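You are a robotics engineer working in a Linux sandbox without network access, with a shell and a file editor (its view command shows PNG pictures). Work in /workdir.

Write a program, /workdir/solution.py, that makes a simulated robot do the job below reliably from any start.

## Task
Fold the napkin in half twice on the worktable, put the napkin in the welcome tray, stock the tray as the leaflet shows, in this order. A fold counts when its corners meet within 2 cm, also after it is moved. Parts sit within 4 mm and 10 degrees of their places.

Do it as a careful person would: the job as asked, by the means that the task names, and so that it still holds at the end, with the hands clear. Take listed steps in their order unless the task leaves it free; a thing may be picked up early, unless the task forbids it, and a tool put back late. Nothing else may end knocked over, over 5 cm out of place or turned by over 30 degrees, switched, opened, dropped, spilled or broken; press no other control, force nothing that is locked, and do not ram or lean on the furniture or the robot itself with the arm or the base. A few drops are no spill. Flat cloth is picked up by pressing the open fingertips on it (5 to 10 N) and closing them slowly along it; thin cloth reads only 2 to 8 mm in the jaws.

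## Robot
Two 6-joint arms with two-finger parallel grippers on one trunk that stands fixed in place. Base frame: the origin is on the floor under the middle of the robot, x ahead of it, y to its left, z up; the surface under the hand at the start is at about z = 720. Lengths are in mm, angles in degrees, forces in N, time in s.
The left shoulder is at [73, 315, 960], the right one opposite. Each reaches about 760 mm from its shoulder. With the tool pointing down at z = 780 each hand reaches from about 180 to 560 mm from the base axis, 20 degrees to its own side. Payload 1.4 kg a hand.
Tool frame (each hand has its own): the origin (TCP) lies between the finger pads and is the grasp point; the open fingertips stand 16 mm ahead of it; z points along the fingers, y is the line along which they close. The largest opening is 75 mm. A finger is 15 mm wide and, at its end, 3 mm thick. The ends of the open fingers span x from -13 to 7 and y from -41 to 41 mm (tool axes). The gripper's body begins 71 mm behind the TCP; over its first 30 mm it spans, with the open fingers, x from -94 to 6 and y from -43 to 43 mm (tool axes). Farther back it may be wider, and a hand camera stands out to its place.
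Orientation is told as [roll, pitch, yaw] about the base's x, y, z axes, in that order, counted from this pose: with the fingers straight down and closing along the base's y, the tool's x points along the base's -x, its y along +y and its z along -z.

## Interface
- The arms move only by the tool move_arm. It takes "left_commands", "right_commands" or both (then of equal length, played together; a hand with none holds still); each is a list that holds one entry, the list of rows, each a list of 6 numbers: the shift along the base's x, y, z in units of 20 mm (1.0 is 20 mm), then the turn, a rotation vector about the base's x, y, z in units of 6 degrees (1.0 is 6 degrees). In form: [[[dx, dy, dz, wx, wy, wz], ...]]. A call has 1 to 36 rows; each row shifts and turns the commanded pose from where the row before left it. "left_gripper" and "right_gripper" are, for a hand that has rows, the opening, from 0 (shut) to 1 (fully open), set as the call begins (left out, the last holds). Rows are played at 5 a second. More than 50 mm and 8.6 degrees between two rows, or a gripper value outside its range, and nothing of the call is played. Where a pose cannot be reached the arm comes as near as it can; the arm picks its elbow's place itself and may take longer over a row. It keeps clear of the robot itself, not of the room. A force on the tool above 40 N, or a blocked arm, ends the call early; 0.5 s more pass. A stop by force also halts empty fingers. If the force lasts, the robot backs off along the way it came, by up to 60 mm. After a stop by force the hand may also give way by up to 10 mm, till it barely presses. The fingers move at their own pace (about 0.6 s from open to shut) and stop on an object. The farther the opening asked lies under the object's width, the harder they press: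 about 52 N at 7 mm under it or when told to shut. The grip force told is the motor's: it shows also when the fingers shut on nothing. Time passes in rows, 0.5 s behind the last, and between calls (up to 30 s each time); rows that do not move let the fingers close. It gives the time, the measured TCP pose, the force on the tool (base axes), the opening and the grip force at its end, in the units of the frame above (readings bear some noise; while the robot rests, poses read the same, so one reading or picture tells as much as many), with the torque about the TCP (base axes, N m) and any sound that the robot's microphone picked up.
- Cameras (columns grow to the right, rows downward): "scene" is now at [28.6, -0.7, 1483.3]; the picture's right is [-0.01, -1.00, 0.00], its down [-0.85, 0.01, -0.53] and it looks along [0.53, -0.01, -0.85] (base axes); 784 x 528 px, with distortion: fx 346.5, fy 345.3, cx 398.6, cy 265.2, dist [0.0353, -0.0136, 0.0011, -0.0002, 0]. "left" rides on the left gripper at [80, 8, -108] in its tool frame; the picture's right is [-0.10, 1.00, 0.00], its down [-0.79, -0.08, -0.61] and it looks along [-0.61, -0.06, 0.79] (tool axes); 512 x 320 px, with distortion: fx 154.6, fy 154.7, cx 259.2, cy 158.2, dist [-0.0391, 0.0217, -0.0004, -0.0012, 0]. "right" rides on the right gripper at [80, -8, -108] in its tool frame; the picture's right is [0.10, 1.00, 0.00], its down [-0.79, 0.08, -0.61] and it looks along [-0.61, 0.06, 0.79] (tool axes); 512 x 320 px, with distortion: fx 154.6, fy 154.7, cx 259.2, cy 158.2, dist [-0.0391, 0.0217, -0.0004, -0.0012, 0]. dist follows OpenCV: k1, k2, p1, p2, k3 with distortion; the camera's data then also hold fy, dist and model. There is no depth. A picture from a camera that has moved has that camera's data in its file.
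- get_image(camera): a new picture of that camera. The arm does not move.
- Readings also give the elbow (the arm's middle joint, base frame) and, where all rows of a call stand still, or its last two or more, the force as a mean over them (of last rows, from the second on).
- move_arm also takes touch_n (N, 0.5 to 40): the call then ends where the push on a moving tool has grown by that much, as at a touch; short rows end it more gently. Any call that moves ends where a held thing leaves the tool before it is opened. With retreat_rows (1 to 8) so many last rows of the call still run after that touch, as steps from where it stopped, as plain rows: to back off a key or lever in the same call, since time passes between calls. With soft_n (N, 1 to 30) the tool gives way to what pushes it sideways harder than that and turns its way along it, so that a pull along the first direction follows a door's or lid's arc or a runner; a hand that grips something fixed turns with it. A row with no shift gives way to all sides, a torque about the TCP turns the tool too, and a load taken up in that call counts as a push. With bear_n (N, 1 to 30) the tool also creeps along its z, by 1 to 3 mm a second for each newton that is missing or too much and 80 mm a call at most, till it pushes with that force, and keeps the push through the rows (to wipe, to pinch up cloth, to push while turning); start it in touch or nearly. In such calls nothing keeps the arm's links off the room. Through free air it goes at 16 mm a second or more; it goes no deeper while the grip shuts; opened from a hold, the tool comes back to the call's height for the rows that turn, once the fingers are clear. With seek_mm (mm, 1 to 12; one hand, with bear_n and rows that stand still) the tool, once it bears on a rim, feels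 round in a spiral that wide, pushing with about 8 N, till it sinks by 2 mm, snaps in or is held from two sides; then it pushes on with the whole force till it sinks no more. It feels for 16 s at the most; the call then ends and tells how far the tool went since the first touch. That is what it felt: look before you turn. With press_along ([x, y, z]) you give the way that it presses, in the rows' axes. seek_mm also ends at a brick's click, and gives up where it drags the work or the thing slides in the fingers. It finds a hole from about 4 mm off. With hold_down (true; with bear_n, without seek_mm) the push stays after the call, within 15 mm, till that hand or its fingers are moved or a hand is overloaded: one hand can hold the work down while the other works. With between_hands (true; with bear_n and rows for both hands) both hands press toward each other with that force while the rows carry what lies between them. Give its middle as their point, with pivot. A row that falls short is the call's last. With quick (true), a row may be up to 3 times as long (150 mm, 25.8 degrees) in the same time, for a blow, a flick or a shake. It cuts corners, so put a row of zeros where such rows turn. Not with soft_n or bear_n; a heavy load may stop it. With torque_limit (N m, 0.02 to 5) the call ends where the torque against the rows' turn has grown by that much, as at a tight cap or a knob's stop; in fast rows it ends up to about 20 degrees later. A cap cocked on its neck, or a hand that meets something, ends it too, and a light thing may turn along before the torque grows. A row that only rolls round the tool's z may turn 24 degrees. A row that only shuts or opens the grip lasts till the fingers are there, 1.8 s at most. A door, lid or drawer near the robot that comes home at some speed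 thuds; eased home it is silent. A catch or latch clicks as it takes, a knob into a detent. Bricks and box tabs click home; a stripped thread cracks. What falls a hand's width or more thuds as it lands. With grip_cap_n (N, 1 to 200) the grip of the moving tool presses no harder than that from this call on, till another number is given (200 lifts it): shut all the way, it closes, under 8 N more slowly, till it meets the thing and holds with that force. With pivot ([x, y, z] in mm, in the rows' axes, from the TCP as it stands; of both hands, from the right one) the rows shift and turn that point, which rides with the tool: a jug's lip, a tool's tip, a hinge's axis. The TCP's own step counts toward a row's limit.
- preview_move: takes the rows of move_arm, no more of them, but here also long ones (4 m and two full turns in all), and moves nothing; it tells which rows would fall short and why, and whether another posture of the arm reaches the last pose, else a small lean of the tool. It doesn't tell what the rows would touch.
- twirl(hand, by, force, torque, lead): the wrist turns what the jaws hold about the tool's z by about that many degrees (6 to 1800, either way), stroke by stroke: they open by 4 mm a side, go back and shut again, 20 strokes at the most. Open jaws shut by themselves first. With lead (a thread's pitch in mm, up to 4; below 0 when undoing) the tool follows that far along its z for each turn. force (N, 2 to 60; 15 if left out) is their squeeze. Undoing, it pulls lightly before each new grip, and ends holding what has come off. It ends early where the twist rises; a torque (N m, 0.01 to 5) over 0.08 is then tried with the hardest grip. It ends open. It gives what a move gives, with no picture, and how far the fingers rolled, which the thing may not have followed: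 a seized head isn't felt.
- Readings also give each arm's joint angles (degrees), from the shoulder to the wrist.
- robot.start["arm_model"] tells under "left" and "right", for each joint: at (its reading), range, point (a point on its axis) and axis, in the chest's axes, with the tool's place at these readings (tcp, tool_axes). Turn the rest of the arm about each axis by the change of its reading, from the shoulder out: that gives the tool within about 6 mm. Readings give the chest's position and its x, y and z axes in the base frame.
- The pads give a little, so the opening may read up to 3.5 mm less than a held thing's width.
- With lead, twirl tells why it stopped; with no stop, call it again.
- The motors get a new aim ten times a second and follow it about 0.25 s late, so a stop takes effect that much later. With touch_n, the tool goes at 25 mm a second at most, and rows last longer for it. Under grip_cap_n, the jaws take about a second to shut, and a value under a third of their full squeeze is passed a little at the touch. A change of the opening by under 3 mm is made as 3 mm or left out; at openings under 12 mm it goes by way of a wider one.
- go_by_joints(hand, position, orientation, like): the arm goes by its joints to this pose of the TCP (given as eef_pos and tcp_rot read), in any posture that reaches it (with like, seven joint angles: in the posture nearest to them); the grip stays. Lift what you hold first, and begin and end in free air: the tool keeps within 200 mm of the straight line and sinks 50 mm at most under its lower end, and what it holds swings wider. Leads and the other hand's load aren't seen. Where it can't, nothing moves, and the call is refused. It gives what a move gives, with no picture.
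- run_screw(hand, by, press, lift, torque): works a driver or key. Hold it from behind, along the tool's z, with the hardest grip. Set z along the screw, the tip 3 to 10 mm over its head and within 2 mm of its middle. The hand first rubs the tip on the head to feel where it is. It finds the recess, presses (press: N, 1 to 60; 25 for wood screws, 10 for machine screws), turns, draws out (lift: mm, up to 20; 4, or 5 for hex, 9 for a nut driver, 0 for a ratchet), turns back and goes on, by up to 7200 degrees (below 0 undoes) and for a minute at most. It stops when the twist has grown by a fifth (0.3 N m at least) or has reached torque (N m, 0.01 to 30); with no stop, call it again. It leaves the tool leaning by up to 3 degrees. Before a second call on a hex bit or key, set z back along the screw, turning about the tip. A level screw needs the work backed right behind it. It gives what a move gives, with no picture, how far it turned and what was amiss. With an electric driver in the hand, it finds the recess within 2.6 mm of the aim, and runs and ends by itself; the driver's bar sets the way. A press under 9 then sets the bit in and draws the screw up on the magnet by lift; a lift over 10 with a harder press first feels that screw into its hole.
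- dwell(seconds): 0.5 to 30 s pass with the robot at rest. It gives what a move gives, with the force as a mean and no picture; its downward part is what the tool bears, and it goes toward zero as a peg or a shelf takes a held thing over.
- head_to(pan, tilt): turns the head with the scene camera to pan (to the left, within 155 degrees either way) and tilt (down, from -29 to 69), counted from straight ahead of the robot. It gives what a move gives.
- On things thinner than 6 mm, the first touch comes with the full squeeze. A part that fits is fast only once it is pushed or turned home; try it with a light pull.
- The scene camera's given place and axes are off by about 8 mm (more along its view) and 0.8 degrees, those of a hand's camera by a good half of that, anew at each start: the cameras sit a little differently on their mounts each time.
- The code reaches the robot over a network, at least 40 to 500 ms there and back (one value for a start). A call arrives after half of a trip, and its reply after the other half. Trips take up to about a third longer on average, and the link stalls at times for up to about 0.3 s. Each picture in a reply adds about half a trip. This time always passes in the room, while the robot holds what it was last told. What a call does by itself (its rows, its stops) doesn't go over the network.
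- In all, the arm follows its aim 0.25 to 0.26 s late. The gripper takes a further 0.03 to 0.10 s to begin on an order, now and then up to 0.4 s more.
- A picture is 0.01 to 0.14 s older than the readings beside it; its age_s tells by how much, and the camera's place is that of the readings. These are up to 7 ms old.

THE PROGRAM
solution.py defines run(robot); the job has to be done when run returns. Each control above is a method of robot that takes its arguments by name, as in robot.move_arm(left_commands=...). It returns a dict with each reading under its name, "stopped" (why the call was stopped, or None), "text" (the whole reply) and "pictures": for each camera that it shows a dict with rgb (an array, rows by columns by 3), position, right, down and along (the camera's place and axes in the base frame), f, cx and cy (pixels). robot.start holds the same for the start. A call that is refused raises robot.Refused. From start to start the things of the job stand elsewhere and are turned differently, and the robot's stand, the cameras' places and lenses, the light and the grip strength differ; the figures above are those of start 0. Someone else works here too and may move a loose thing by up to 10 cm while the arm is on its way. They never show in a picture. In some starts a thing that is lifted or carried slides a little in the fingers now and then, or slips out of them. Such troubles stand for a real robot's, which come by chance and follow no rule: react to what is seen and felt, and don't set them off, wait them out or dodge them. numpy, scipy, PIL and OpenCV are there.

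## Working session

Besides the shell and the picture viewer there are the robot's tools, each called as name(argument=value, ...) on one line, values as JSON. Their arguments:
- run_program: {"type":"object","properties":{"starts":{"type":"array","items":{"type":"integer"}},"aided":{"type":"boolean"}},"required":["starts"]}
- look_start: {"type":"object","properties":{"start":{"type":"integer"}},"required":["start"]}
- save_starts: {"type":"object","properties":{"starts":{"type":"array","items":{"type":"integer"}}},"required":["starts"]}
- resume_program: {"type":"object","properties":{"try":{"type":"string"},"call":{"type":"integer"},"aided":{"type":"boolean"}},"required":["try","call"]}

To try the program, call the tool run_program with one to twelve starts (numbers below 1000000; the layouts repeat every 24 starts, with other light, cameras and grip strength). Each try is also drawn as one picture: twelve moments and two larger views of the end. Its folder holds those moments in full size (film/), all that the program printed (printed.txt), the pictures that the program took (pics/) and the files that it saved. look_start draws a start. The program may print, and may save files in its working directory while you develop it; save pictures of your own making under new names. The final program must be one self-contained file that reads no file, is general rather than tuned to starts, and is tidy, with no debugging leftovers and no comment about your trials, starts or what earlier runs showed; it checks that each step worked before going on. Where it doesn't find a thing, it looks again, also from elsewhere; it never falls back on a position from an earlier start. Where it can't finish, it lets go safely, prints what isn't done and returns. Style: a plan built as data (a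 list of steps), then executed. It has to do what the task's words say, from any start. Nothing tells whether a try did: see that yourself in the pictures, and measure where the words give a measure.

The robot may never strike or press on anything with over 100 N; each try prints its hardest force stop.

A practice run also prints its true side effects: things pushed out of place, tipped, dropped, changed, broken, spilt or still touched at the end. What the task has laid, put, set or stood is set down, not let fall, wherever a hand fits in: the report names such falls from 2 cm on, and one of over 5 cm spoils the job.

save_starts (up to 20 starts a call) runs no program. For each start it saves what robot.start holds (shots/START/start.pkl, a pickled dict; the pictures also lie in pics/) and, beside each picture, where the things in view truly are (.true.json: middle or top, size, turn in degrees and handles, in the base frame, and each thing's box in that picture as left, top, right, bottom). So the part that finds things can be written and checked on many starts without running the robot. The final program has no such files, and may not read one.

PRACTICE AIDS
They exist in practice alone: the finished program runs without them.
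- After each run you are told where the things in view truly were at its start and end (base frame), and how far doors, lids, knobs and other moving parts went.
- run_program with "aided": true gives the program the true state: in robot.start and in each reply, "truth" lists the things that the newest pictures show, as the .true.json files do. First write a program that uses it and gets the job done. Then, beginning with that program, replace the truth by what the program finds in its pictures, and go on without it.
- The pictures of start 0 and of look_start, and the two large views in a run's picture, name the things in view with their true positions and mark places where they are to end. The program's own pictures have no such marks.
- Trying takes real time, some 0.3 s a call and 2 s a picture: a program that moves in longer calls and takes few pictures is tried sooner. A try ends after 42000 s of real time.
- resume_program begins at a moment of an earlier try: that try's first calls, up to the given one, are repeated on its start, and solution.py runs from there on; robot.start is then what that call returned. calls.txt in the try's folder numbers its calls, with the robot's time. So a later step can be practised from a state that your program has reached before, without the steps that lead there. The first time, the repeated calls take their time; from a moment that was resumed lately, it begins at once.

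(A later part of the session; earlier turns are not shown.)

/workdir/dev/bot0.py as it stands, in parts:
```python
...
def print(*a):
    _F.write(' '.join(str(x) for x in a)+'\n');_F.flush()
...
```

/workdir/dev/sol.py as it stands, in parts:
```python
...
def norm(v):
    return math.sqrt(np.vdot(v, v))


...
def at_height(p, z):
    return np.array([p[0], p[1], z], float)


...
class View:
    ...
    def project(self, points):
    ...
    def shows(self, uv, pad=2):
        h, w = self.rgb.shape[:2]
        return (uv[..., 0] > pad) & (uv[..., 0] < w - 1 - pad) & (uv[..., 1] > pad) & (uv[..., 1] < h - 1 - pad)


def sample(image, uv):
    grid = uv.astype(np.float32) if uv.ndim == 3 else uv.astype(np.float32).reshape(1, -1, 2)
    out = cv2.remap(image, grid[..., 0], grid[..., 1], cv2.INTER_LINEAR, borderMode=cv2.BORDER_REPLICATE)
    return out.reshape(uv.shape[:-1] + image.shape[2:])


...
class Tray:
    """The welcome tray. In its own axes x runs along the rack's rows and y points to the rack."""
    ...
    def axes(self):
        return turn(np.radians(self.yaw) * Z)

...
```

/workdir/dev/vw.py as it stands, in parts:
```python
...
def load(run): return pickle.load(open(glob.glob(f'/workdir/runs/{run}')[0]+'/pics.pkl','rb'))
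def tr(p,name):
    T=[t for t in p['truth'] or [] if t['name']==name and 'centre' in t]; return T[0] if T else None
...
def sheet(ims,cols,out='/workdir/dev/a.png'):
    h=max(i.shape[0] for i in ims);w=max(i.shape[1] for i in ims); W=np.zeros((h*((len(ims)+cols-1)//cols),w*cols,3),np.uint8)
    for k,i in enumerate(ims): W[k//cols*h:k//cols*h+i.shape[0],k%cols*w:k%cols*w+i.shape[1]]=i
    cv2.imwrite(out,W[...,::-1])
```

```bash
cd /workdir/runs; sed -n '/^\[194 /,/^\[270 /p' 057_start258/log.txt | cut -c1-120 | head -70; sed -n 194,216p 057_start258/calls.txt | cut -c1-150
```

```text
[194 483s 1723r] NAP  743.0 0.68 [[271, -84, 739], [275, 182, 721], [547, 178, 721], [487, 71, 721]]
[194 483s 1723r] SEE spread area 0.67 sides [190. 200. 313. 244.] true 0.68 [267, 123, 272, 266, 381, 239] [19.  1.  1. 
[194 483s 1724r] PLAN [(array([293., 163., 720.]), -42, 15, 50.0), (array([530., 159., 720.]), 47, 40, 50.0)]
[196 492s 1732r]   look left fit 0.74 innov [ 0.5 -1.4 -0.4] [ 0.  -0.3  0.1] resid [-0.1 -0.2 -0.1] at [292.6 162.4 803
[197 492s 1733r]   look right fit 0.86 innov [ 1.8 -3.3 -5.6] [ 0.8 -0.   1.3] resid [ 0.3 -0.3 -0.1] at [518.7 154.1 79
[202 500s 1742r]    pressed l open 49.4 sq 0.0 off [-4.2  2.6 -0.5] F [-1.7  1.  12.6] r open 49.4 sq 0.1 off [ 3.   5.1
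[203 507s 1771r]   grip left 1.8 56.0N nib [290.4 164.1 719.4] [-42.1  14.1   0.2] F [-2.6  2.1 14.8] right 2.6 11.2N ni
[203 507s 1771r]    shut l open 1.8 sq 56.0 off [-2.8  1.5 -0.6] F [-2.6  2.1 14.8] r open 2.6 sq 11.2 off [ 2.   8.7 -1
[204 509s 1780r]    lifted l open 1.8 sq 56.4 off [ 5.3 -3.  27.3] F [-0.1 -1.2 -2.1] r open 2.6 sq 11.2 off [ 4.9 -4.3 
[210 529s 1865r]   grip left 29.8 0.1N nib [556.5 137.2 731.8] [-110.6    0.5    0.4] F [-8.   2.8  0.8] right 30.4 0.0N
[215 542s 1880r] NAP  734.0 0.92 [[294, 150, 729], [572, 144, 721], [559, -143, 721], [288, -137, 732]]
[215 542s 1880r] SEE spread area 0.92 sides [273. 272. 278. 284.] true 0.92 [278, 271, 287, 287, 395, 400] [ 9.  1.  1. 
[215 542s 1880r] PLAN [(array([434., 126., 720.]), -91, 5, 44), (array([ 430., -118.,  720.]), 89, 5, 44)]
[217 550s 1889r]   look left fit 0.92 innov [ 0.3 -2.5 -1.2] [-0.1  0.1 -0.5] resid [ 0. -0. -0.] at [429.4 115.  800.7]
[218 550s 1891r]   look right fit 0.88 innov [-0.7  1.9 -0.6] [-0.2 -0.3 -0.3] resid [-0.   0.1  0. ] at [ 425.7 -111.  
[223 558s 1902r]    pressed l open 43.7 sq 0.3 off [ 1.  -0.7  0.1] F [-3.4  0.8  9.7] r open 44.5 sq 0.1 off [ 0.5  0.3
[224 562s 1929r]   grip left 1.8 56.3N nib [435.3 125.4 720. ] [-90.5   5.   -0. ] F [-3.8  0.1 10.4] right 1.8 56.6N ni
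[224 562s 1929r]    shut l open 1.8 sq 56.3 off [ 1.6 -0.6 -0. ] F [-3.8  0.1 10.4] r open 1.8 sq 56.6 off [ 1.9  0.4 -0
[225 563s 1940r]    lifted l open 1.8 sq 56.3 off [-2.3  3.3 22.8] F [ 2.6 -2.5 -2.5] r open 1.8 sq 56.2 off [-1.4  0.4 
[229 572s 1993r] NAP  884.0 0.12 [[251, 163, 741], [264, 162, 739], [243, -125, 751], [237, -121, 748]]
[229 572s 1993r] HANG 1 [13, 8, 288, 284, 288, 284] [21. 19. 31. 28.]
[231 577s 2024r]   grip left 29.8 0.0N nib [484.3 142.3 729.7] [-91.    5.    0.4] F [-3.1  0.7  1.4] right 29.8 0.1N ni
[235 588s 2037r] NAP  741.0 0.48 [[357, 161, 733], [359, 159, 731], [362, -132, 725], [351, -124, 733]]
[235 588s 2037r] SEE fold1 area 0.5 sides [145. 287. 147. 288.] true 0.48 [3, 16, 291, 285, 293, 283] [13. 11.  5. 13.]
[235 588s 2037r] SAVED half235 after call 235
[235 588s 2037r] NOTE ('snap', np.float64(2.0))
[235 588s 2037r] PLAN [(array([417.,  18., 720.]), -1, 10, 70)]
[237 595s 2044r]   look right fit 0.63 innov [ 0.3  1.3 -1.5] [-0.1 -0.2  0. ] resid [ 0.   0.5 -0.4] at [418.2  17.9 80
[242 603s 2055r]    pressed r open 69.4 sq 0.1 off [-1.3 -1.6 -3.9] F [-1.8  1.  21. ]
[243 610s 2092r]   grip right 6.7 25.7N nib [415.2  12.3 715.8] [-0.7  8.7 -0.2] F [ 0.5  0.  21.8]
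[243 610s 2092r]    shut r open 6.7 sq 25.7 off [-2.  -6.  -4.2] F [ 0.5  0.  21.8]
[244 612s 2104r]    lifted r open 2.4 sq 55.9 off [-0.4  0.8 18.7] F [ 0.1 -0.5 -3.3]
[247 618s 2146r] NAP  907.0 0.09 [[379, 197, 754], [383, 179, 748], [382, 153, 741], [386, 135, 746]]
[247 618s 2146r] HANG 2 [19, 19, 27, 63, 46, 44] [34. 28. 21. 26.]
[249 624s 2181r]   grip right 30.2 0.0N nib [410.6 -44.9 726.4] [-4.7  8.4 27.2] F [1.2 1.  3.2]
[253 631s 2198r] NAP  748.0 0.25 [[347, 68, 737], [349, 68, 732], [345, 69, 721], [343, 63, 721]]
[253 631s 2198r] SEE fold2 area 0.26 sides [157. 148. 154. 136.] true 0.25 [5, 6, 12, 17, 16, 13] [17. 12.  1.  1.]
[253 631s 2198r] SAVED quarter253 after call 253
[253 631s 2198r] PLAN [(array([419., -63., 720.]), -3, 0, 48)]
[253 631s 2198r] NOTE ('drag', -76, 1.0, 20, 14)
[255 638s 2205r]   look right fit 0.54 innov [-0.3  0.9 -1.1] [-0.  -0.2 -0. ] resid [-0.3  0.9 -1.1] at [419.5 -63.  80
[260 645s 2232r]    pressed r open 48.3 sq 0.1 off [ 1.8  2.2 -1.7] F [-2.5 -2.5 11.8]
[261 649s 2257r]   grip right 20.6 5.5N nib [422.3 -52.5 717.6] [-2.9  0.2  2.2] F [-3.5 -2.7 12.6]
[261 649s 2257r]    shut r open 20.6 sq 5.5 off [ 3.  10.4 -2.4] F [-3.5 -2.7 12.6]
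[262 651s 2267r]    lifted r open 11.8 sq 9.3 off [ -2.8 -12.6  12.6] F [ 5.5  3.  -1.6]
[264 654s 2291r] NAP  773.0 0.23 [[345, -102, 732], [348, -98, 729], [346, -93, 721], [343, -98, 721]]
[264 654s 2291r] HANG 3 [6, 6, 10, 12, 14, 9] [12.  9.  1.  1.]
[266 662s 2352r]   grip right 25.9 0.1N nib [ 490.2 -461.1  731.2] [12.3  3.3 17.4] F [-8.2  3.5  1.5]
[270 670s 2368r] NAP  751.0 0.26 [[402, -357, 742], [406, -352, 737], [403, -346, 727], [400, -352, 727]]
194 483.0 s get_image
195 491.6 s move_arm
196 491.7 s get_image
197 492.1 s get_image
198 494.1 s move_arm
199 495.3 s move_arm
200 496.6 s move_arm
201 497.8 s move_arm
202 499.6 s move_arm
203 506.9 s move_arm
204 508.9 s move_arm
205 515.1 s move_arm
206 516.6 s move_arm
207 518.0 s move_arm
208 521.5 s move_arm
209 527.8 s move_arm
210 529.2 s move_arm
211 530.9 s move_arm
212 532.3 s move_arm
213 537.0 s move_arm
214 541.5 s move_arm
215 541.6 s get_image
216 550.1 s move_arm
```

```bash
cd /workdir/runs; sed -n '/^\[90 /,/^\[99 /p' 057_start254/log.txt | cut -c1-260 | head -16; grep -h -B6 "cannot reach \[6" 057_start247/log.txt | cut -c1-200 | head -16;  grep -h -B8 "force on the tool" 057_start261/log.txt | cut -c1-220 | head -24; cat ../dev/t31.py ../dev/mock.py
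```

```text
[90 227s 644r] NAP  743.0 0.81 [[266, -143, 721], [252, 91, 722], [527, 107, 735], [529, -157, 721]]
[90 227s 645r] SEE spread area 0.81 sides [266. 244. 275. 254.] true 0.81 [234, 264, 276, 263, 362, 372] [ 1.  2. 15.  1.]
[90 227s 645r] PLAN [(array([275.,  66., 720.]), -156, 5, 36), (array([504.,  82., 720.]), 24, 25, 36)]
[93 239s 657r]   look left fit 0.87 innov [ 4.  10.  -1.8] [ 0.6 -0.1 -0.3] resid [-0.  0.  0.] at [274.2  79.1 799. ] [-155.8    4.6   -1.2] mount [ 5.3 -0.  -7.3] 0.92
[94 239s 659r]   look right fit 0.83 innov [ 0.6 -1.8 -0. ] [ 0.1 -0.1 -0.2] resid [ 0.  -0.2 -0. ] at [504.6  80.6 806.8] [23.2 24.9  1.8] mount [  6.7  -1.3 -11.2] 0.93
[95 242s 660r]    ! left hand out of reach, approached as far as the arm can: row 1 (row 1: the arm would meet the robot's body; short by 6.0 mm and 0.0 degrees)
[95 242s 660r] TROUBLE a hand fell short of its way [35.7, 35.7]
[99 254s 672r] NAP  743.0 0.81 [[266, -143, 721], [252, 91, 722], [527, 107, 735], [529, -157, 721]]
[160 368s 750r]   look right fit 0.83 innov [-0.1 -0.7 -0.3] [ 0.3 -0.1  0.3] resid [ 0.  -0.2 -0.1] at [ 555.3 -255.9  802.5] [92.2 -0.5 -0. ] mount [-1.4 -3.4 -1.1] 0.98
[165 378s 774r]    pressed l open 38.2 sq 0.1 off [-1.3  1.1 -0.8] F [ 1.8 -0.7  7. ] r open 38.2 sq 0.0 off [ 0.5  2.3 -1.9] F [-4.3 -0.1  9.3]
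[166 385s 821r]   grip left 1.8 14.1N nib [549.9 -30.7 719.4] [-67.3  25.4  -0.1] F [ 5.2 -1.6  8.5] right 2.0 19.0N nib [ 560.6 -258.7  717.8] [92.2 -0.6 -0.5] F [-4.8 -0.8  9.9]
[166 385s 821r]    shut l open 1.8 sq 14.1 off [-0.5 -0.7 -0.6] F [ 5.2 -1.6  8.5] r open 2.0 sq 19.0 off [ 1.9  1.4 -2.2] F [-4.8 -0.8  9.9]
[167 387s 832r]    lifted l open 1.8 sq 13.1 off [ 6.7 -0.2 41.8] F [-6.1  3.6  0.8] r open 2.0 sq 18.4 off [-1.4  1.7 19.9] F [ 0.2 -0.5 -1.8]
[177 412s 963r]   grip left 32.0 0.1N nib [629.3  39.5 724.5] [-73.9  19.6  18.8] F [-5.8  2.   8.4] right 32.0 0.1N nib [ 631.5 -206.9  726.4] [ 90.8   2.6 -11.3] F [-4.6 -0.7  5.3]
[178 415s 973r] TROUBLE the left hand cannot reach [629.  37. 738.] [32.2, 32.0]
[103 292s 948r] SEE spread area 0.86 sides [232. 280. 296. 251.] true 0.87 [233, 269, 238, 228, 370, 311] [4. 1. 1. 1.]
[103 292s 948r] PLAN [(array([591., 192., 720.]), 3, 25, 36), (array([368., 180., 720.]), 3, 35, 36)]
[106 308s 964r]   look left fit 0.83 innov [ 0.5 -2.9 -1. ] [-1.1 -0.3  0.4] resid [-0.  -0.1 -0.1] at [588.7 187.5 801.3] [ 4.4 24.3 -2.8] mount [-0.9  0.9  0.2] 0.97
[107 308s 965r]   look right fit 0.78 innov [  1.4 -10.   -3.2] [-0.1 -0.3  0.7] resid [-0.1 -0.8 -0.3] at [370.6 172.7 803.7] [ 3.1 35.2  2.1] mount [14.5  3.5 -9.9] 0.93
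[112 318s 992r]    pressed l open 35.5 sq 0.2 off [ 0.4  0.4 -0.6] F [-1.4  0.2 11.8] r open 35.5 sq 0.1 off [ 0.2 -1.5 -0.5] F [-2.8 -3.6 11.9]
[113 321s 1011r]   grip left 1.9 49.3N nib [594.6 192.7 719.3] [ 3.5 25.9  0.3] F [-4.8  1.9 12.5] right 1.9 48.5N nib [371.5 181.1 719.2] [ 2.2 35.7  1.1] F [-3.8 -3.8 12.7]
[113 321s 1011r]    shut l open 1.9 sq 49.3 off [ 3.8  0.7 -0.7] F [-4.8  1.9 12.5] r open 1.9 sq 48.5 off [ 3.3  1.5 -0.8] F [-3.8 -3.8 12.7]
[114 323s 1021r]    lifted l open 1.9 sq 49.1 off [-3.7  2.6 16.7] F [-0.6 -1.  -1.9] r open 1.9 sq 48.2 off [-4.  -6.  16.6] F [-0.4 -1.5 -2.3]
[120 344s 1124r]    stopped stopped in row 2 (right hand): the force on the tool passed its limit at 54 N (the readings are from after the stop); the commanded pose is now the measured one
[121 346s 1133r]   grip left 29.8 0.1N nib [285.5 210.9 722.9] [35.6 -1.1 -0.5] F [ 0.   1.1 -0.1] right 29.9 0.1N nib [300.   -6.8 722.3] [90.3  1.6 -1.5] F [0.7 0.7 2. ]
[122 348s 1141r] TROUBLE stopped in row 2 (right hand): the force on the tool passed its limit at 54 N (the readings are from after the stop); the commanded pose is now the measured one [29.8, 29.9]
from mock import *
import time,types
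np.set_printoptions(precision=0,suppress=True,linewidth=200)
def rect(c,way,long,wide):
    n=np.cross(Z,way); C=[c-way*long/2-n*wide/2,c+way*long/2-n*wide/2,c+way*long/2+n*wide/2,c-way*long/2+n*wide/2]
    O=np.concatenate([np.linspace(a,b,int(norm(a-b)/2),endpoint=False) for a,b in zip(C,C[1:]+C[:1])]); return Cloth(O,np.ones(len(O),complex),None,O,np.ones(len(O)))
def free(w):
    Pt=w.table.points; t=hs.ttray(); S=hs.tsolids()+[Solid(t.centre,t.axes,np.r_[TRAY_HALF,20])]; w.free=np.min([x.distance(Pt+z*Z) for x in S for z in (2,10)],axis=0)>3
def job(n):
    w,m=worker(NapkinWork,n); L=[]
    _l=w.lay
    def lay(l,*a): L.append(l); _l(l,*a)
    w.lay=lay; N=[]; sol.HOOK=lambda t,a=None: t=='note' and N.append(a)
    free(w)
    w.park(); c=w.free_places()[0]; o=f'{n} c {c[:2]}'; cl=rect(c,heading(3*(-1)**n),288,288); w.grips=[c+140*X]
    t=[t for t in hs.STATE['all'] if t['name']=='welcome tray' and 'top' in t][0]; tray=hs.ttray(); assert norm(tray.bed-t['top'])<2
    for k,f in enumerate((w.fold_once,w.fold_again,lambda cl:w.put_in_tray(cl,tray))):
        t=time.time(); m.reset()
        try:
            f(cl); t1=time.time()-t; R=hs.ypl(w.right.pose[1]); w.park()
            if k<2:
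                l=L[-1]; end=at_height(l.slope[-1],720); way=unit(flat(end-l.slope[0])); cl=rect(end-72*way,way,144,288/(k+1))
                o+=f' | w{bearing(way):.0f} {[(a.name[0],int(p.lean)) for a,p in l.pinches.items()]} {(end-72*way)[:2]} {t1:.0f}s '
            else: o+=f' | {N[-1]} {R} {t1:.0f}s'
            o+=m.report()[:-5] if m.gap<20 or m.room<3 or m.short else ''
        except Trouble as e: o+=f' TROUBLE {e} {time.time()-t:.0f}s'; break
    return o.replace(', ',' ')
from multiprocessing import Pool
if __name__=='__main__': print('\n'.join(Pool(2).map(job,[int(a) for a in sys.argv[1:]],1)))
"""offline kinematic stand-in for the robot"""
import sys,json,pickle; sys.path.insert(0,'/workdir/dev')
import sol
from sol import *
import hs
import traceback
NAMES=['finger']*2*len(FINGER)+['body']*9+['neck','m1','m2','wrist','rod','rod','cam']+['fore']*7
class Mock:
    class Refused(Exception): pass
    def __init__(s,n):
        s.start=pickle.load(open(f'/workdir/shots/{n%24}/start.pkl','rb')); s.arms={k:Arm(k,s.start) for k in('left','right')}
        s.cmd={k:a.read for k,a in s.arms.items()}; s.qc={k:a.q.copy() for k,a in s.arms.items()}; s.open={k:75. for k in s.arms}
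        s.t=0; s.solids=lambda:[]; s.held=1.5; s.reset()
    def reset(s): s.gap=s.room=1e3; s.j3=1e3; s.short=0
    def reply(s,text=''):
        r=dict(stopped=None,text=text,time_s=s.t)
        for k,a in s.arms.items():
            p,R=a.chain.pose(a.q); y=hs.ypl(R); q=np.zeros(7); q[JOINTS]=np.degrees(a.q)
            r.update({k+'_eef_pos':p,k+'_tcp_rot':[y[2],-y[1],y[0]],k+'_joint angles':q,k+'_opening':s.open[k],k+'_finger_force':20,k+'_contact_force':[0,0,0]})
        return r
    def head_to(s,**k): return s.reply()
    def dwell(s,**k): return s.reply()
    def move_arm(s,**k):
        c0=dict(s.cmd); text=''; n=max(len(k.get(a+'_commands',[[]])[0]) for a in s.arms); assert 1<=n<=36; s.t+=n/5+.8
        for h in s.arms:
            if h+'_gripper' in k: s.open[h]=k[h+'_gripper']*75 or s.held
        for i in range(n):
            for h,a in s.arms.items():
                if h+'_commands' not in k: continue
                r=np.array(k[h+'_commands'][0][i]); assert norm(r[:3])<=2.5 and norm(r[3:])<=8.6/6,r
                c=s.cmd[h]=s.cmd[h][0]+20*r[:3],turn(np.radians(6*r[3:]))@s.cmd[h][1]; q=a.chain.solve(c,0)
                if q is None: text='out of reach'; s.short+=1; s.short==1 and print('SHORT',h,i,n,np.degrees(s.qc[h]).round(),c[0].round(),hs.ypl(c[1]).round(),'belief err',s.w and [(x.chain.pose(x.q+x.lag)[0]-c0[h][0]).round() for x in s.w.arms if x.name==h],[f.name for f in traceback.extract_stack() if 'sol.py' in f.filename][-6:-2]); s.cmd[h]=a.chain.pose(s.qc[h]); continue
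                s.qc[h]=q; a.q=np.clip(a.q,q-SLACK,q+SLACK); s.j3=min(s.j3,np.degrees(q[2]))
            S=[a.shape(a.q,s.open[h]) for h,a in s.arms.items()]; g=gap_between(*S); s.near(S)
            if g<s.gap: s.gap=g; a,b=S; D=np.linalg.norm(a[0][:,None]-b[0][None],axis=-1)-a[1][:,None]-b[1][None]; i_,j_=np.unravel_index(D.argmin(),D.shape); s.gapwhy=[NAMES[i_],NAMES[j_],a[0][i_].round()]+[f'{f.name}:{f.lineno}' for f in traceback.extract_stack()][-8:-4]
        return s.reply(text)
    def near(s,S):
        for (c,r),h in zip(S,s.arms):
            for j,x in enumerate(s.solids()):
                d=x.distance(c+max(0,718-c[:,2].min())*Z)-r
                if d.min()<s.room:
                    s.room=d.min(); s.why=f"({h} {NAMES[d.argmin()]} vs {j}@{x.centre.round()} nib {nib_of(s.arms[h].chain.pose(s.arms[h].q)).round()} in {[f.name for f in traceback.extract_stack() if 'sol.py' in f.filename][-7:-3]})"
    def report(s):
        r=f'gap {s.gap:.0f} {s.gapwhy if s.gap<32 else ""} room {s.room:.0f} {s.why if s.room<4 else ""} j3 {s.j3:.0f} short {s.short} t {s.t:.0f}'; s.reset(); return r
def true_things(n):
    T=json.load(open(f'/workdir/shots/{n%24}/pics/000_scene.true.json')); return T if isinstance(T,list) else T['things']
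def worker(cls,n,all_=None):
    hs.log=lambda *a:None
    m=Mock(n); hs.STATE['all']=T=all_ or true_things(n)
    class W(cls):
        def things(s): return hs.tsolids()
        def look(s,arm): pass
    w=W(m); w.table=TableMap(np.array([t for t in T if t['name']=='worktable'][0]['top'][:2])); m.solids=w.solids; m.w=w
    w.covered=np.zeros_like(w.table.known); return w,m
```

```bash
cd /workdir/dev
head -c 5000 truth.txt; python - <<'E'
import json
T=json.load(open('/workdir/shots/0/pics/000_scene.true.json')); T=T if isinstance(T,list) else T['things']
for t in T: print(json.dumps(t)[:330])
E
```

```text
--- 0
  napkin [457.0, 40.0, 742.0] 780.0 0.2 [[462.0, 38.0, 720.0], [503.0, -40.0, 725.0], [401.0, 6.0, 721.0], [464.0, 132.0, 721.0]]
   worktable [660, -5, 720] [1230, 800] -90 
   welcome tray [536, -276, 726] [212, 214] 166 
   welcome tray [521, -337, 734] [228, 356, 28] 166 0
   schnapps flask [333, 363, 790] [40, 40, 122] -149 0
   cranberry jam jar [661, 262, 740] [40, 40, 48] -86 90
   apricot jam jar [267, 301, 740] [40, 40, 48] 87 90
   little honey jar [602, 360, 753] [40, 40, 48] -122 0
   pewter cup [539, 404, 751] [36, 35, 44] 52 0
   pewter cup [424, 365, 751] [36, 35, 44] -92 0
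   souvenir cow bell [422, 285, 757] [32, 32, 56] -92 0
   wooden heart [410, 481, 730] [38, 22, 60] 179 99
   pantry board [463, 324, 724] [170, 300, 9] -92 0
--- 1
  napkin [457.0, -60.0, 742.0] 780.0 0.2 [[462.0, -62.0, 720.0], [503.0, -140.0, 725.0], [401.0, -94.0, 721.0], [464.0, 32.0, 721.0]]
   worktable [660, -105, 720] [1230, 800] -90 
   welcome tray [431, -384, 726] [212, 214] -90 
   welcome tray [494, -384, 734] [228, 356, 28] -90 0
   schnapps flask [609, 392, 740] [40, 40, 122] 180 90
   cranberry jam jar [654, 196, 740] [40, 40, 48] 95 90
   apricot jam jar [322, 159, 753] [40, 40, 48] 1 0
   little honey jar [534, 312, 753] [40, 40, 48] -153 0
   pewter cup [360, 285, 751] [36, 35, 44] 122 0
   pewter cup [420, 270, 751] [36, 35, 44] -90 0
   souvenir cow bell [420, 190, 757] [32, 32, 56] -90 0
   wooden heart [369, 155, 759] [38, 22, 60] 92 0
   pantry board [460, 230, 724] [170, 300, 9] -90 0
--- 2
  napkin [507.0, 90.0, 742.0] 780.0 0.2 [[512.0, 88.0, 720.0], [553.0, 10.0, 725.0], [451.0, 56.0, 721.0], [514.0, 182.0, 721.0]]
   worktable [710, 45, 720] [1230, 800] -90 
   welcome tray [589, -256, 726] [212, 214] 158 
   welcome tray [565, -314, 734] [228, 356, 28] 158 0
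   schnapps flask [622, 447, 790] [40, 40, 122] -78 0
   cranberry jam jar [638, 369, 753] [40, 40, 48] -78 0
   apricot jam jar [387, 305, 753] [40, 40, 48] -1 0
   little honey jar [565, 354, 753] [40, 40, 48] -78 0
   pewter cup [501, 464, 751] [36, 35, 44] 85 0
   pewter cup [429, 436, 751] [36, 35, 44] -13 0
   souvenir cow bell [446, 292, 757] [32, 32, 56] 97 0
   wooden heart [394, 359, 759] [38, 22, 60] -172 0
   pantry board [522, 386, 724] [170, 300, 9] -78 0
--- 3
  napkin [457.0, 40.0, 742.0] 780.0 0.2 [[462.0, 38.0, 720.0], [503.0, -40.0, 725.0], [401.0, 6.0, 721.0], [464.0, 132.0, 721.0]]
   worktable [660, -5, 720] [1230, 800] -90 
   welcome tray [536, -342, 726] [212, 214] 124 
   welcome tray [484, -378, 734] [228, 356, 28] 124 0
   schnapps flask [494, 492, 740] [40, 40, 122] -1 90
   cranberry jam jar [652, 255, 740] [40, 40, 48] 93 90
   apricot jam jar [351, 200, 740] [40, 40, 48] 1 90
   little honey jar [495, 290, 753] [40, 40, 48] -90 0
   pewter cup [495, 370, 751] [36, 35, 44] -90 0
   pewter cup [367, 412, 751] [36, 35, 44] 123 0
   souvenir cow bell [420, 290, 757] [32, 32, 56] -90 0
   wooden heart [280, 363, 730] [38, 22, 60] 129 99
   pantry board [460, 330, 724] [170, 300, 9] -90 0
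--- 4
  napkin [507.0, -60.0, 742.0] 780.0 0.2 [[512.0, -62.0, 720.0], [553.0, -140.0, 725.0], [451.0, -94.0, 721.0], [514.0, 32.0, 721.0]]
   worktable [710, -105, 720] [1230, 800] -90 
   welcome tray [546, -400, 726] [212, 214] 156 
   welcome tray [520, -457, 734] [228, 356, 28] 156 0
   schnapps flask [651, 252, 790] [40, 40, 122] -50 0
   cranberry jam jar [388, 215, 753] [40, 40, 48] 89 0
   apricot jam jar [316, 316, 740] [40, 40, 48] -93 90
   little honey jar [545, 190, 753] [40, 40, 48] -90 0
   pewter cup [560, 358, 736] [36, 35, 44] -4 86
   pewter cup [647, 361, 736] [36, 35, 44] 178 86
   souvenir cow bell [470, 190, 757] [32, 32, 56] -90 0
   wooden heart [434, 311, 759] [38, 22, 60] -64 0
   pantry board [510, 230, 724] [170, 300, 9] -90 0
--- 5
  napkin [457.0, 40.0, 742.0] 780.0 0.2 [[462.0, 38.0, 720.0], [503.0, -40.0, 725.0], [401.0, 6.0, 721.0], [464.0, 132.0, 721.0]]
   worktable [660, -5, 720] [1230, 800] -90 
   welcome tray [485, -279, 726] [212, 214] 180 
   welcome tray [485, -342, 734] [228, 356, 28] 180 0
   schnapps flask [541, 495, 740] [40, 40, 122] 1 90
   cranberry jam jar [592, 264, 753] [40, 40, 48] -176 0
   apricot jam jar [258, 251, 739] [40, 40, 48] 107 93
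   little honey jar [644, 383, 740] [40, 40, 48] -89 90
   pewter cup [487, 371, 751] [36, 35, 44] -88 0
   pewter cup [398, 463, 736] [36, 35, 44] -8 86
   souvenir cow bell [415, 288, 757] [32, 32, 56] -88 0
   wooden heart [311, 468, 730] [38, 22, 60] 8 99
   pantry board [454, 329, 724] [170, 300, 9] -88 0
   welcome tray leaflet [721, -66, 853] [420, 193, 265] -89 0
--- 6
  napkin [507.0, 40.0, 742.0] 780.0 0.2 [[512.0, 38.0, 720.0], [553.0, -40.0, 725.0], [451.0, 6.0, 721.0], [514.0, 132.0, 721.0]]
   worktable [710, -5, 720] [1230, 800] -90 
   welcome tray [526, -356, 726] [212, 214] 30 
   welcome tray [494, -302, 734] [228, 356, 28] 30 0
   schnapps flask [604, 418, 790] [40, 40, 122] 39 0
   cranberry jam jar [688, 30{"name": "napkin", "centre": [457.0, 40.0, 742.0], "corners": [[454.0, 139.0, 728.0], [414.0, -21.0, 762.0], [503.0, -40.0, 725.0], [512.0, 93.0, 746.0]], "top_z": 780.0, "own_corners": [[462.0, 38.0, 720.0], [503.0, -40.0, 725.0], [401.0, 6.0, 721.0], [464.0, 132.0, 721.0]], "lies_open": 0.2, "box": [343, 260, 414, 306]}
{"name": "worktable", "top": [660.0, -5.0, 720.0], "size": [1230.0, 800.0], "yaw": -90.0}
{"name": "welcome tray", "top": [536.0, -276.0, 726.0], "size": [212.0, 214.0], "yaw": 166.0}
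{"name": "welcome tray", "centre": [521.0, -337.0, 734.0], "size": [228.0, 356.0, 28.0], "yaw": 166.0, "tilt": 0, "foot_top_z": [720.0, 748.0], "box": [456, 215, 581, 309]}
{"name": "schnapps flask", "centre": [333.0, 363.0, 790.0], "size": [40.0, 40.0, 122.0], "yaw": -149.0, "tilt": 0, "foot_top_z": [729.0, 851.0], "box": [215, 305, 251, 340]}
{"name": "cranberry jam jar", "centre": [661.0, 262.0, 740.0], "size": [40.0, 40.0, 48.0], "yaw": -86.0, "tilt": 90, "foot_top_z": [717.0, 763.0], "box": [296, 208, 312, 230]}
{"name": "apricot jam jar", "centre": [267.0, 301.0, 740.0], "size": [40.0, 40.0, 48.0], "yaw": 87.0, "tilt": 90, "foot_top_z": [717.0, 763.0], "box": [249, 344, 274, 371]}
{"name": "little honey jar", "centre": [602.0, 360.0, 753.0], "size": [40.0, 40.0, 48.0], "yaw": -122.0, "tilt": 0, "foot_top_z": [729.0, 777.0], "box": [253, 223, 274, 244]}
{"name": "pewter cup", "centre": [539.0, 404.0, 751.0], "size": [36.0, 35.0, 44.0], "yaw": 52.0, "tilt": 0, "foot_top_z": [729.0, 773.0], "box": [232, 243, 251, 263]}
{"name": "pewter cup", "centre": [424.0, 365.0, 751.0], "size": [36.0, 35.0, 44.0], "yaw": -92.0, "tilt": 0, "foot_top_z": [729.0, 773.0], "box": [236, 281, 256, 302]}
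{"name": "souvenir cow bell", "centre": [422.0, 285.0, 757.0], "size": [32.0, 32.0, 56.0], "yaw": -92.0, "tilt": 0, "foot_top_z": [729.0, 785.0], "box": [272, 285, 290, 302]}
{"name": "wooden heart", "centre": [410.0, 481.0, 730.0], "size": [38.0, 22.0, 60.0], "yaw": 179.0, "tilt": 99, "foot_top_z": [714.0, 745.0], "box": [187, 295, 215, 311]}
{"name": "pantry board", "centre": [463.0, 324.0, 724.0], "size": [170.0, 300.0, 9.0], "yaw": -92.0, "tilt": 0, "foot_top_z": [720.0, 729.0], "box": [220, 235, 313, 341]}
```

View /workdir/start0/pics/000_scene.png

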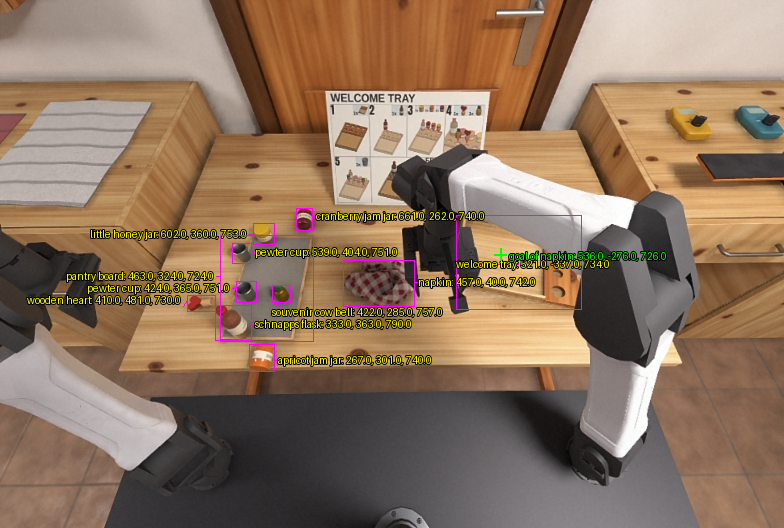

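```bash
cd /workdir/dev; cat > t44.py <<'E'
from vw import *
ims=[]
for r in sys.argv[2:]:
  for p in load(f'040_start{r}'):
    a=p.get('about')
    if not a or a=='survey': continue
    if (a=='tray')!=(sys.argv[1]=='tray'): continue
    if a=='tray': ims.append(p['view'].rgb); continue
    T=[t for t in p['truth'] if t['name']==a and 'centre' in t]
    if not T: continue
    t=min(T,key=lambda t:norm(np.array(t['centre'])-p['pose'][0])); u=p['view'].project(np.array(t['centre']))
    im=cv2.getRectSubPix(p['view'].rgb,(90,90),(float(u[0]),float(u[1]))); im=cv2.resize(im,(190,190),interpolation=cv2.INTER_CUBIC)
    cv2.putText(im,f"{r} {norm(p['view'].p-t['centre']):.0f}",(2,11),0,.4,(0,60,0),1); ims.append(im)
print(len(ims)); sheet(ims,3 if sys.argv[1]=='tray' else 8)
E
python t44.py parts 192 193 195 196 197 202; grep -n "def survey" -A28 p_lab.py | cut -c1-220
```

```text
48
4:def survey(w):
5-    A=w.left; rng=random.Random(startno()); w.park(w.right)
6-    parts=[t for t in STATE['all'] if 'centre' in t and any(k in t['name'] for k in('flask','jar','cup','bell','heart'))]
7-    def view(arm,c,yaw,back,tag,z0):
8-        for z in range(z0,900,15):
9-            try:
10-                pose=w.leaned(arm,at_height(c-back*heading(yaw),z),tool(yaw),6.0,room=10.0)
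11-                if clearance(arm.shape(arm.joints(pose),75),w.solids())>18: break
12-            except Trouble: pose=None
13-        if pose is None: return
14-        try: w.travel({arm:pose},{arm:75}); w.look(arm); STATE['pics'][-1]['about']=tag
15-        except Trouble as e: log('survey',e)
16-    for t in sorted(parts,key=lambda t:t['centre'][1]):
17-        c=np.array(t['centre']); out=bearing(c-A.chain.base); view(A,c,out+rng.uniform(-60,60),rng.uniform(0,40),t['name'],800)
18-    w.park(A); T=ttray(); A=w.right
19-    for x,y in((-55,120),(55,120),(0,0)):
20-        c=T.at(x,y,748); view(A,c,bearing(c-A.chain.base)+rng.uniform(-30,30),rng.uniform(0,50),'tray',790)
21-    w.park(); w.overview(); STATE['pics'][-1]['about']='survey'
22-    for pan,tilt in((30,52),(-35,52)):
23-        w.body.call('head_to',pan=pan,tilt=tilt); keep(w.body.picture('scene'),'pan',about='survey')
24-    w.body.call('head_to',pan=0,tilt=58); head,mid=level_on_table(w.body.picture('scene')); w.head=head.moved(flat((w.table.low+w.table.high)/2-mid)); dump()
25-def hk(w):
26-    def hook(tag,a=None):
27-        if tag=='plan': STATE['pics'][-1]['poses']=[p.pose for p in a.values()]; log('PLAN',[(p.point.round(),round(p.yaw),p.lean) for p in a.values()]); STATE['P']=a; return
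28-        if tag=='note': log('NOTE',a); return
29-        if tag in('pressed','shut'): log('  ',tag,*[f'{x.name[0]} open {x.opening} off {nib_of(x.pose)-p.point} F {x.force}' for x,p in STATE['P'].items()]); return
30-        if w.stage and tag in('hang',): w.overview(); STATE['pics'][-1].update(tag='hang',stage=w.stage); log('HANG',w.stage,gaps(),OC()[:,2]-720)
31-        if w.stage and tag=='down': keep(w.body.picture('right'),'hdown',stage=w.stage)
32-        if tag=='tent': keep(w.body.picture(list(STATE['P'])[1].name),'htent',stage=w.stage)
```

View /workdir/dev/a.png

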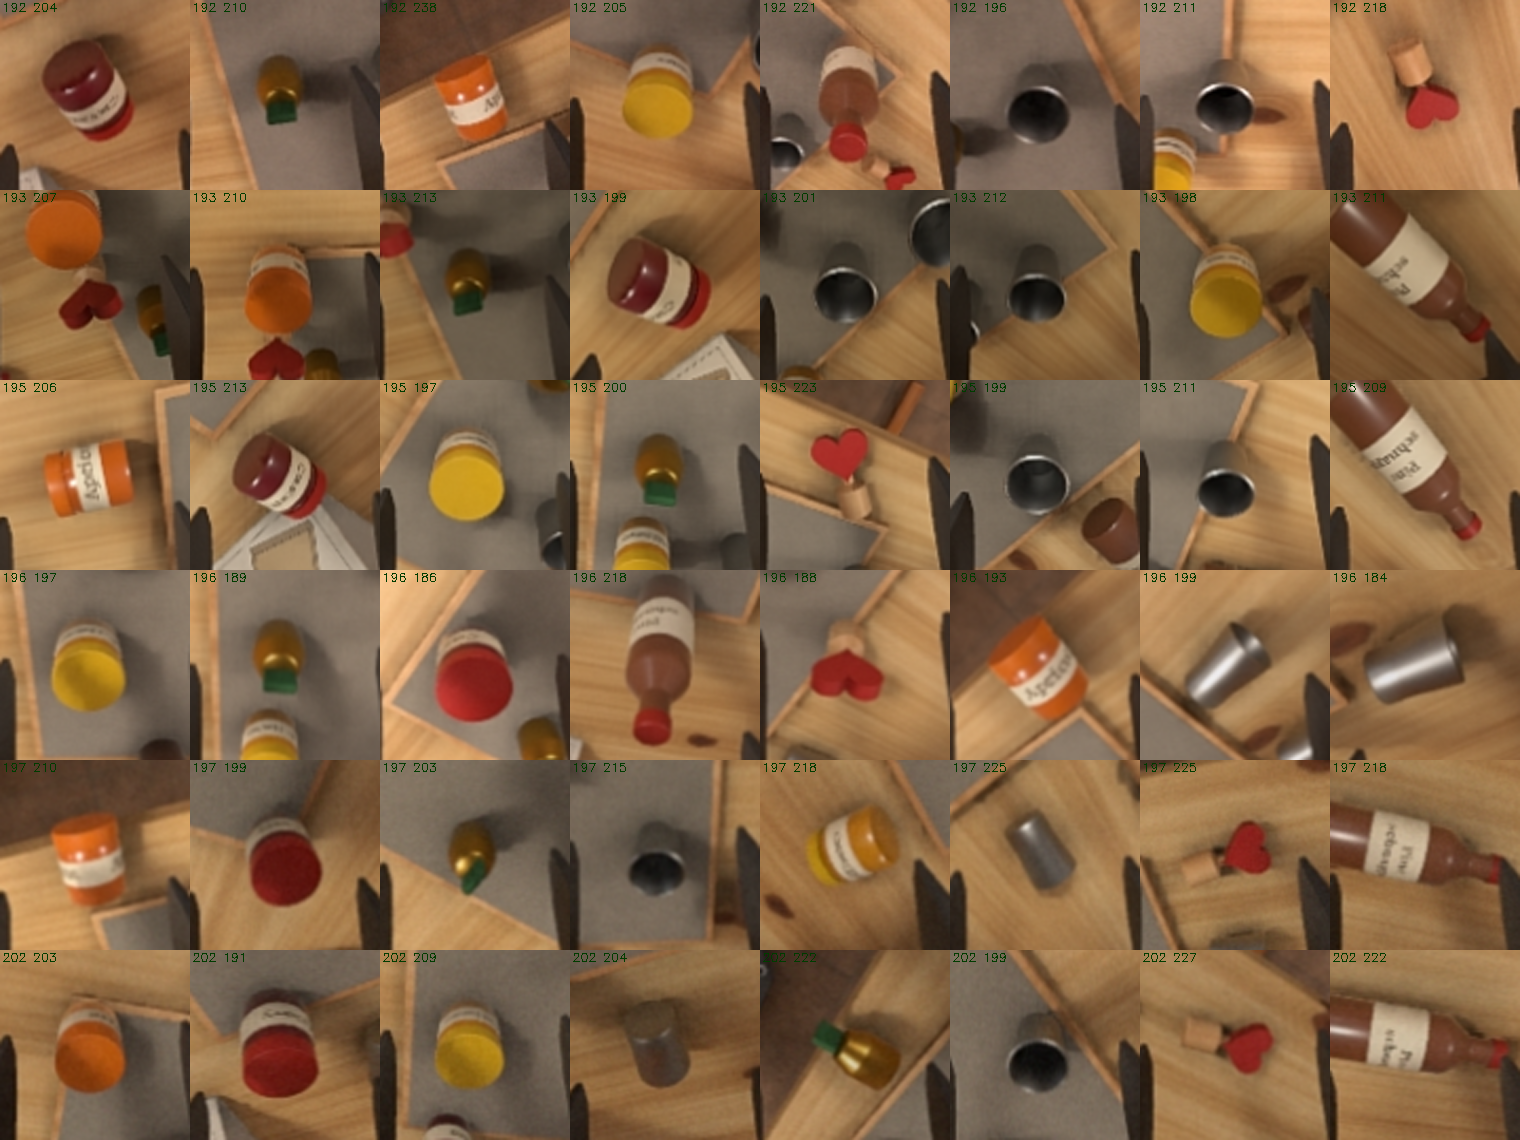

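```bash
cd /workdir/dev; python t44.py tray 192 193 195; ls ../runs | tr '\n' ' ' | cut -c1-400; ls ../runs/00[3-6]*/pics | head -30
```

```text
9
003_start0 004_start18 004_start5 005_start19 005_start2 005_start44 005_start8 006_start18 007_start18 007_start8 008_start18 009_start114 009_start138 009_start162 009_start18 009_start186 009_start42 009_start66 009_start90 010_start114 010_start138 010_start18 010_start42 010_start66 010_start90 012_start1 012_start18 012_start2 012_start21 012_start22 012_start5 013_start21 013_start29 013_st
../runs/003_start0/pics:
000_left.json
000_left.png
000_right.json
000_right.png
000_scene.json
000_scene.png
005_scene.json
005_scene.png
008_right.json
008_right.png
010_right.json
010_right.png
012_scene.json
012_scene.png

../runs/004_start18/pics:
000_left.json
000_left.png
000_right.json
000_right.png
000_scene.json
000_scene.png
004_scene.json
004_scene.png
006_right.json
006_right.png
009_right.json
009_right.png
011_right.json
```

View /workdir/dev/a.png

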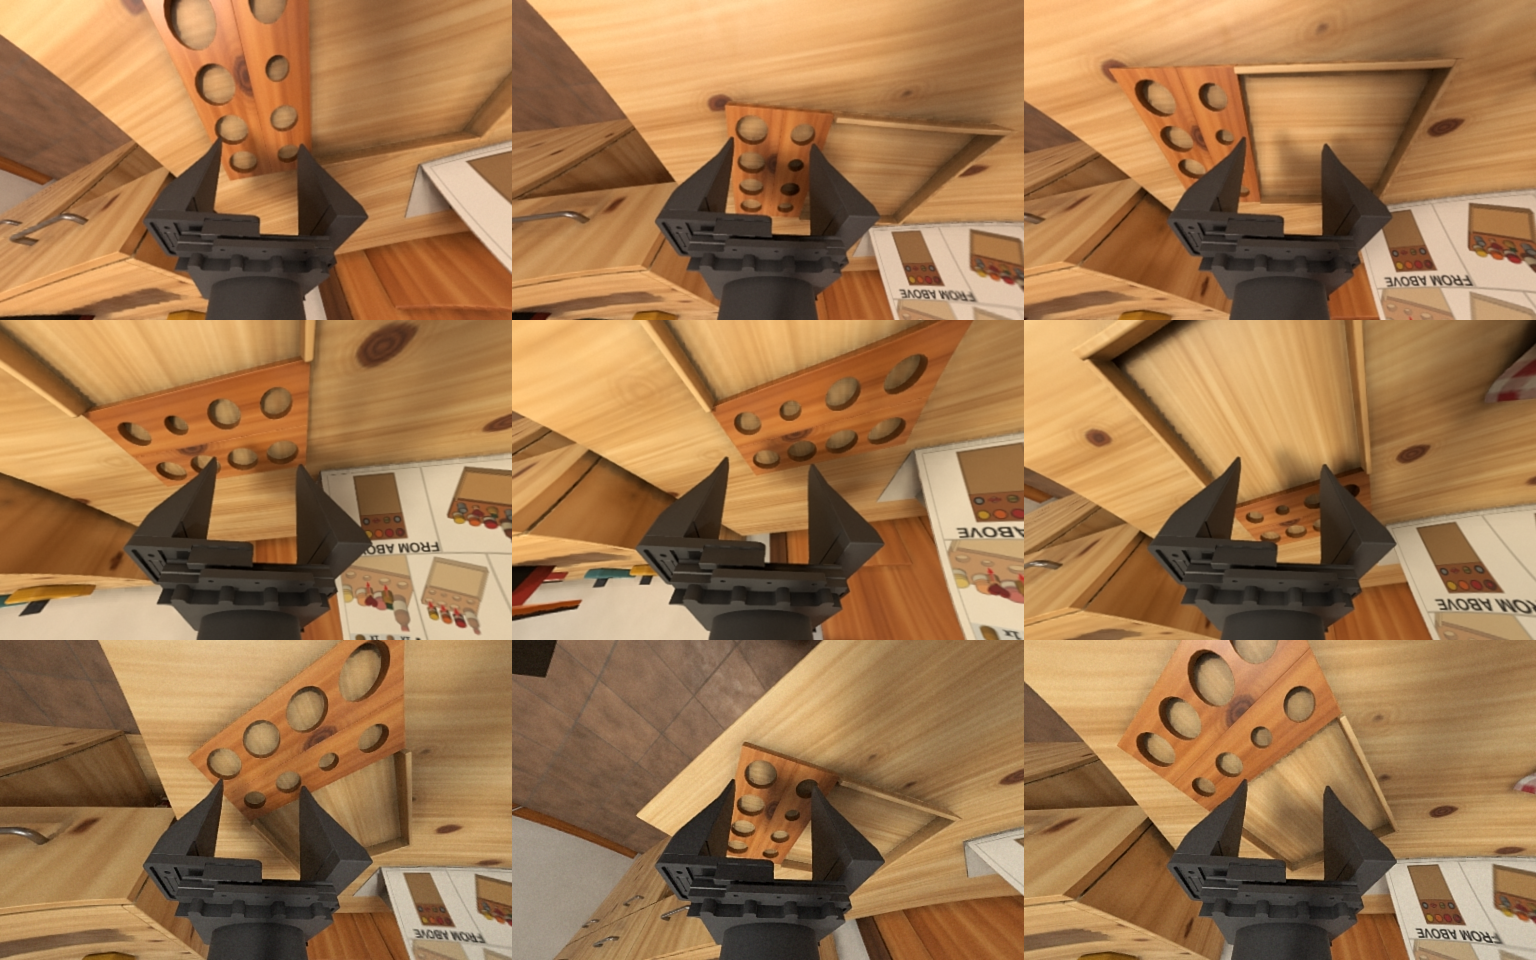

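```bash
cd /workdir/dev; cat > t45.py <<'E'
from vw import *
ims=[];W=[]
x,y=np.meshgrid(np.arange(-130,130,.4),np.arange(190,25,-.4))
def one(z):
  ims=[];W=[]
  for r in sorted(glob.glob('/workdir/runs/040_*')):
    for p in load(r.split('/')[-1]):
      if p.get('about')!='tray': continue
      t=tr(p,'welcome tray'); T=Tray(np.array(t['centre']),t['yaw']); v=p['view']
      P=at_height(T.centre,z)+np.stack([x,y,0*x],-1)@T.axes.T; uv=v.project(P); im=sample(v.rgb.astype('f4'),uv)
      ok=v.shows(uv)&(im.max(-1)>70)&(uv[...,1]<150); ims.append(im); W.append(ok/np.linalg.norm(P-v.p,axis=-1)**2)
  return np.array(ims),np.array(W)
ims,W=one(748)
L=np.log(ims+8); red=L[...,0]-L[...,1]
m=(ims*W[...,None]).sum(0)/W.sum(0)[...,None]
good=np.argsort(-W.sum((1,2)))[:5]
sheet([m.astype('u1')]+[ims[i].astype('u1') for i in good],2)
E
python t45.py; python - <<'E'
import cv2,glob
F=sorted(glob.glob('/workdir/runs/003_start0/pics/0*.png')); print(F)
E
```

```text
['/workdir/runs/003_start0/pics/000_left.png', '/workdir/runs/003_start0/pics/000_right.png', '/workdir/runs/003_start0/pics/000_scene.png', '/workdir/runs/003_start0/pics/005_scene.png', '/workdir/runs/003_start0/pics/008_right.png', '/workdir/runs/003_start0/pics/010_right.png', '/workdir/runs/003_start0/pics/012_scene.png']
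```

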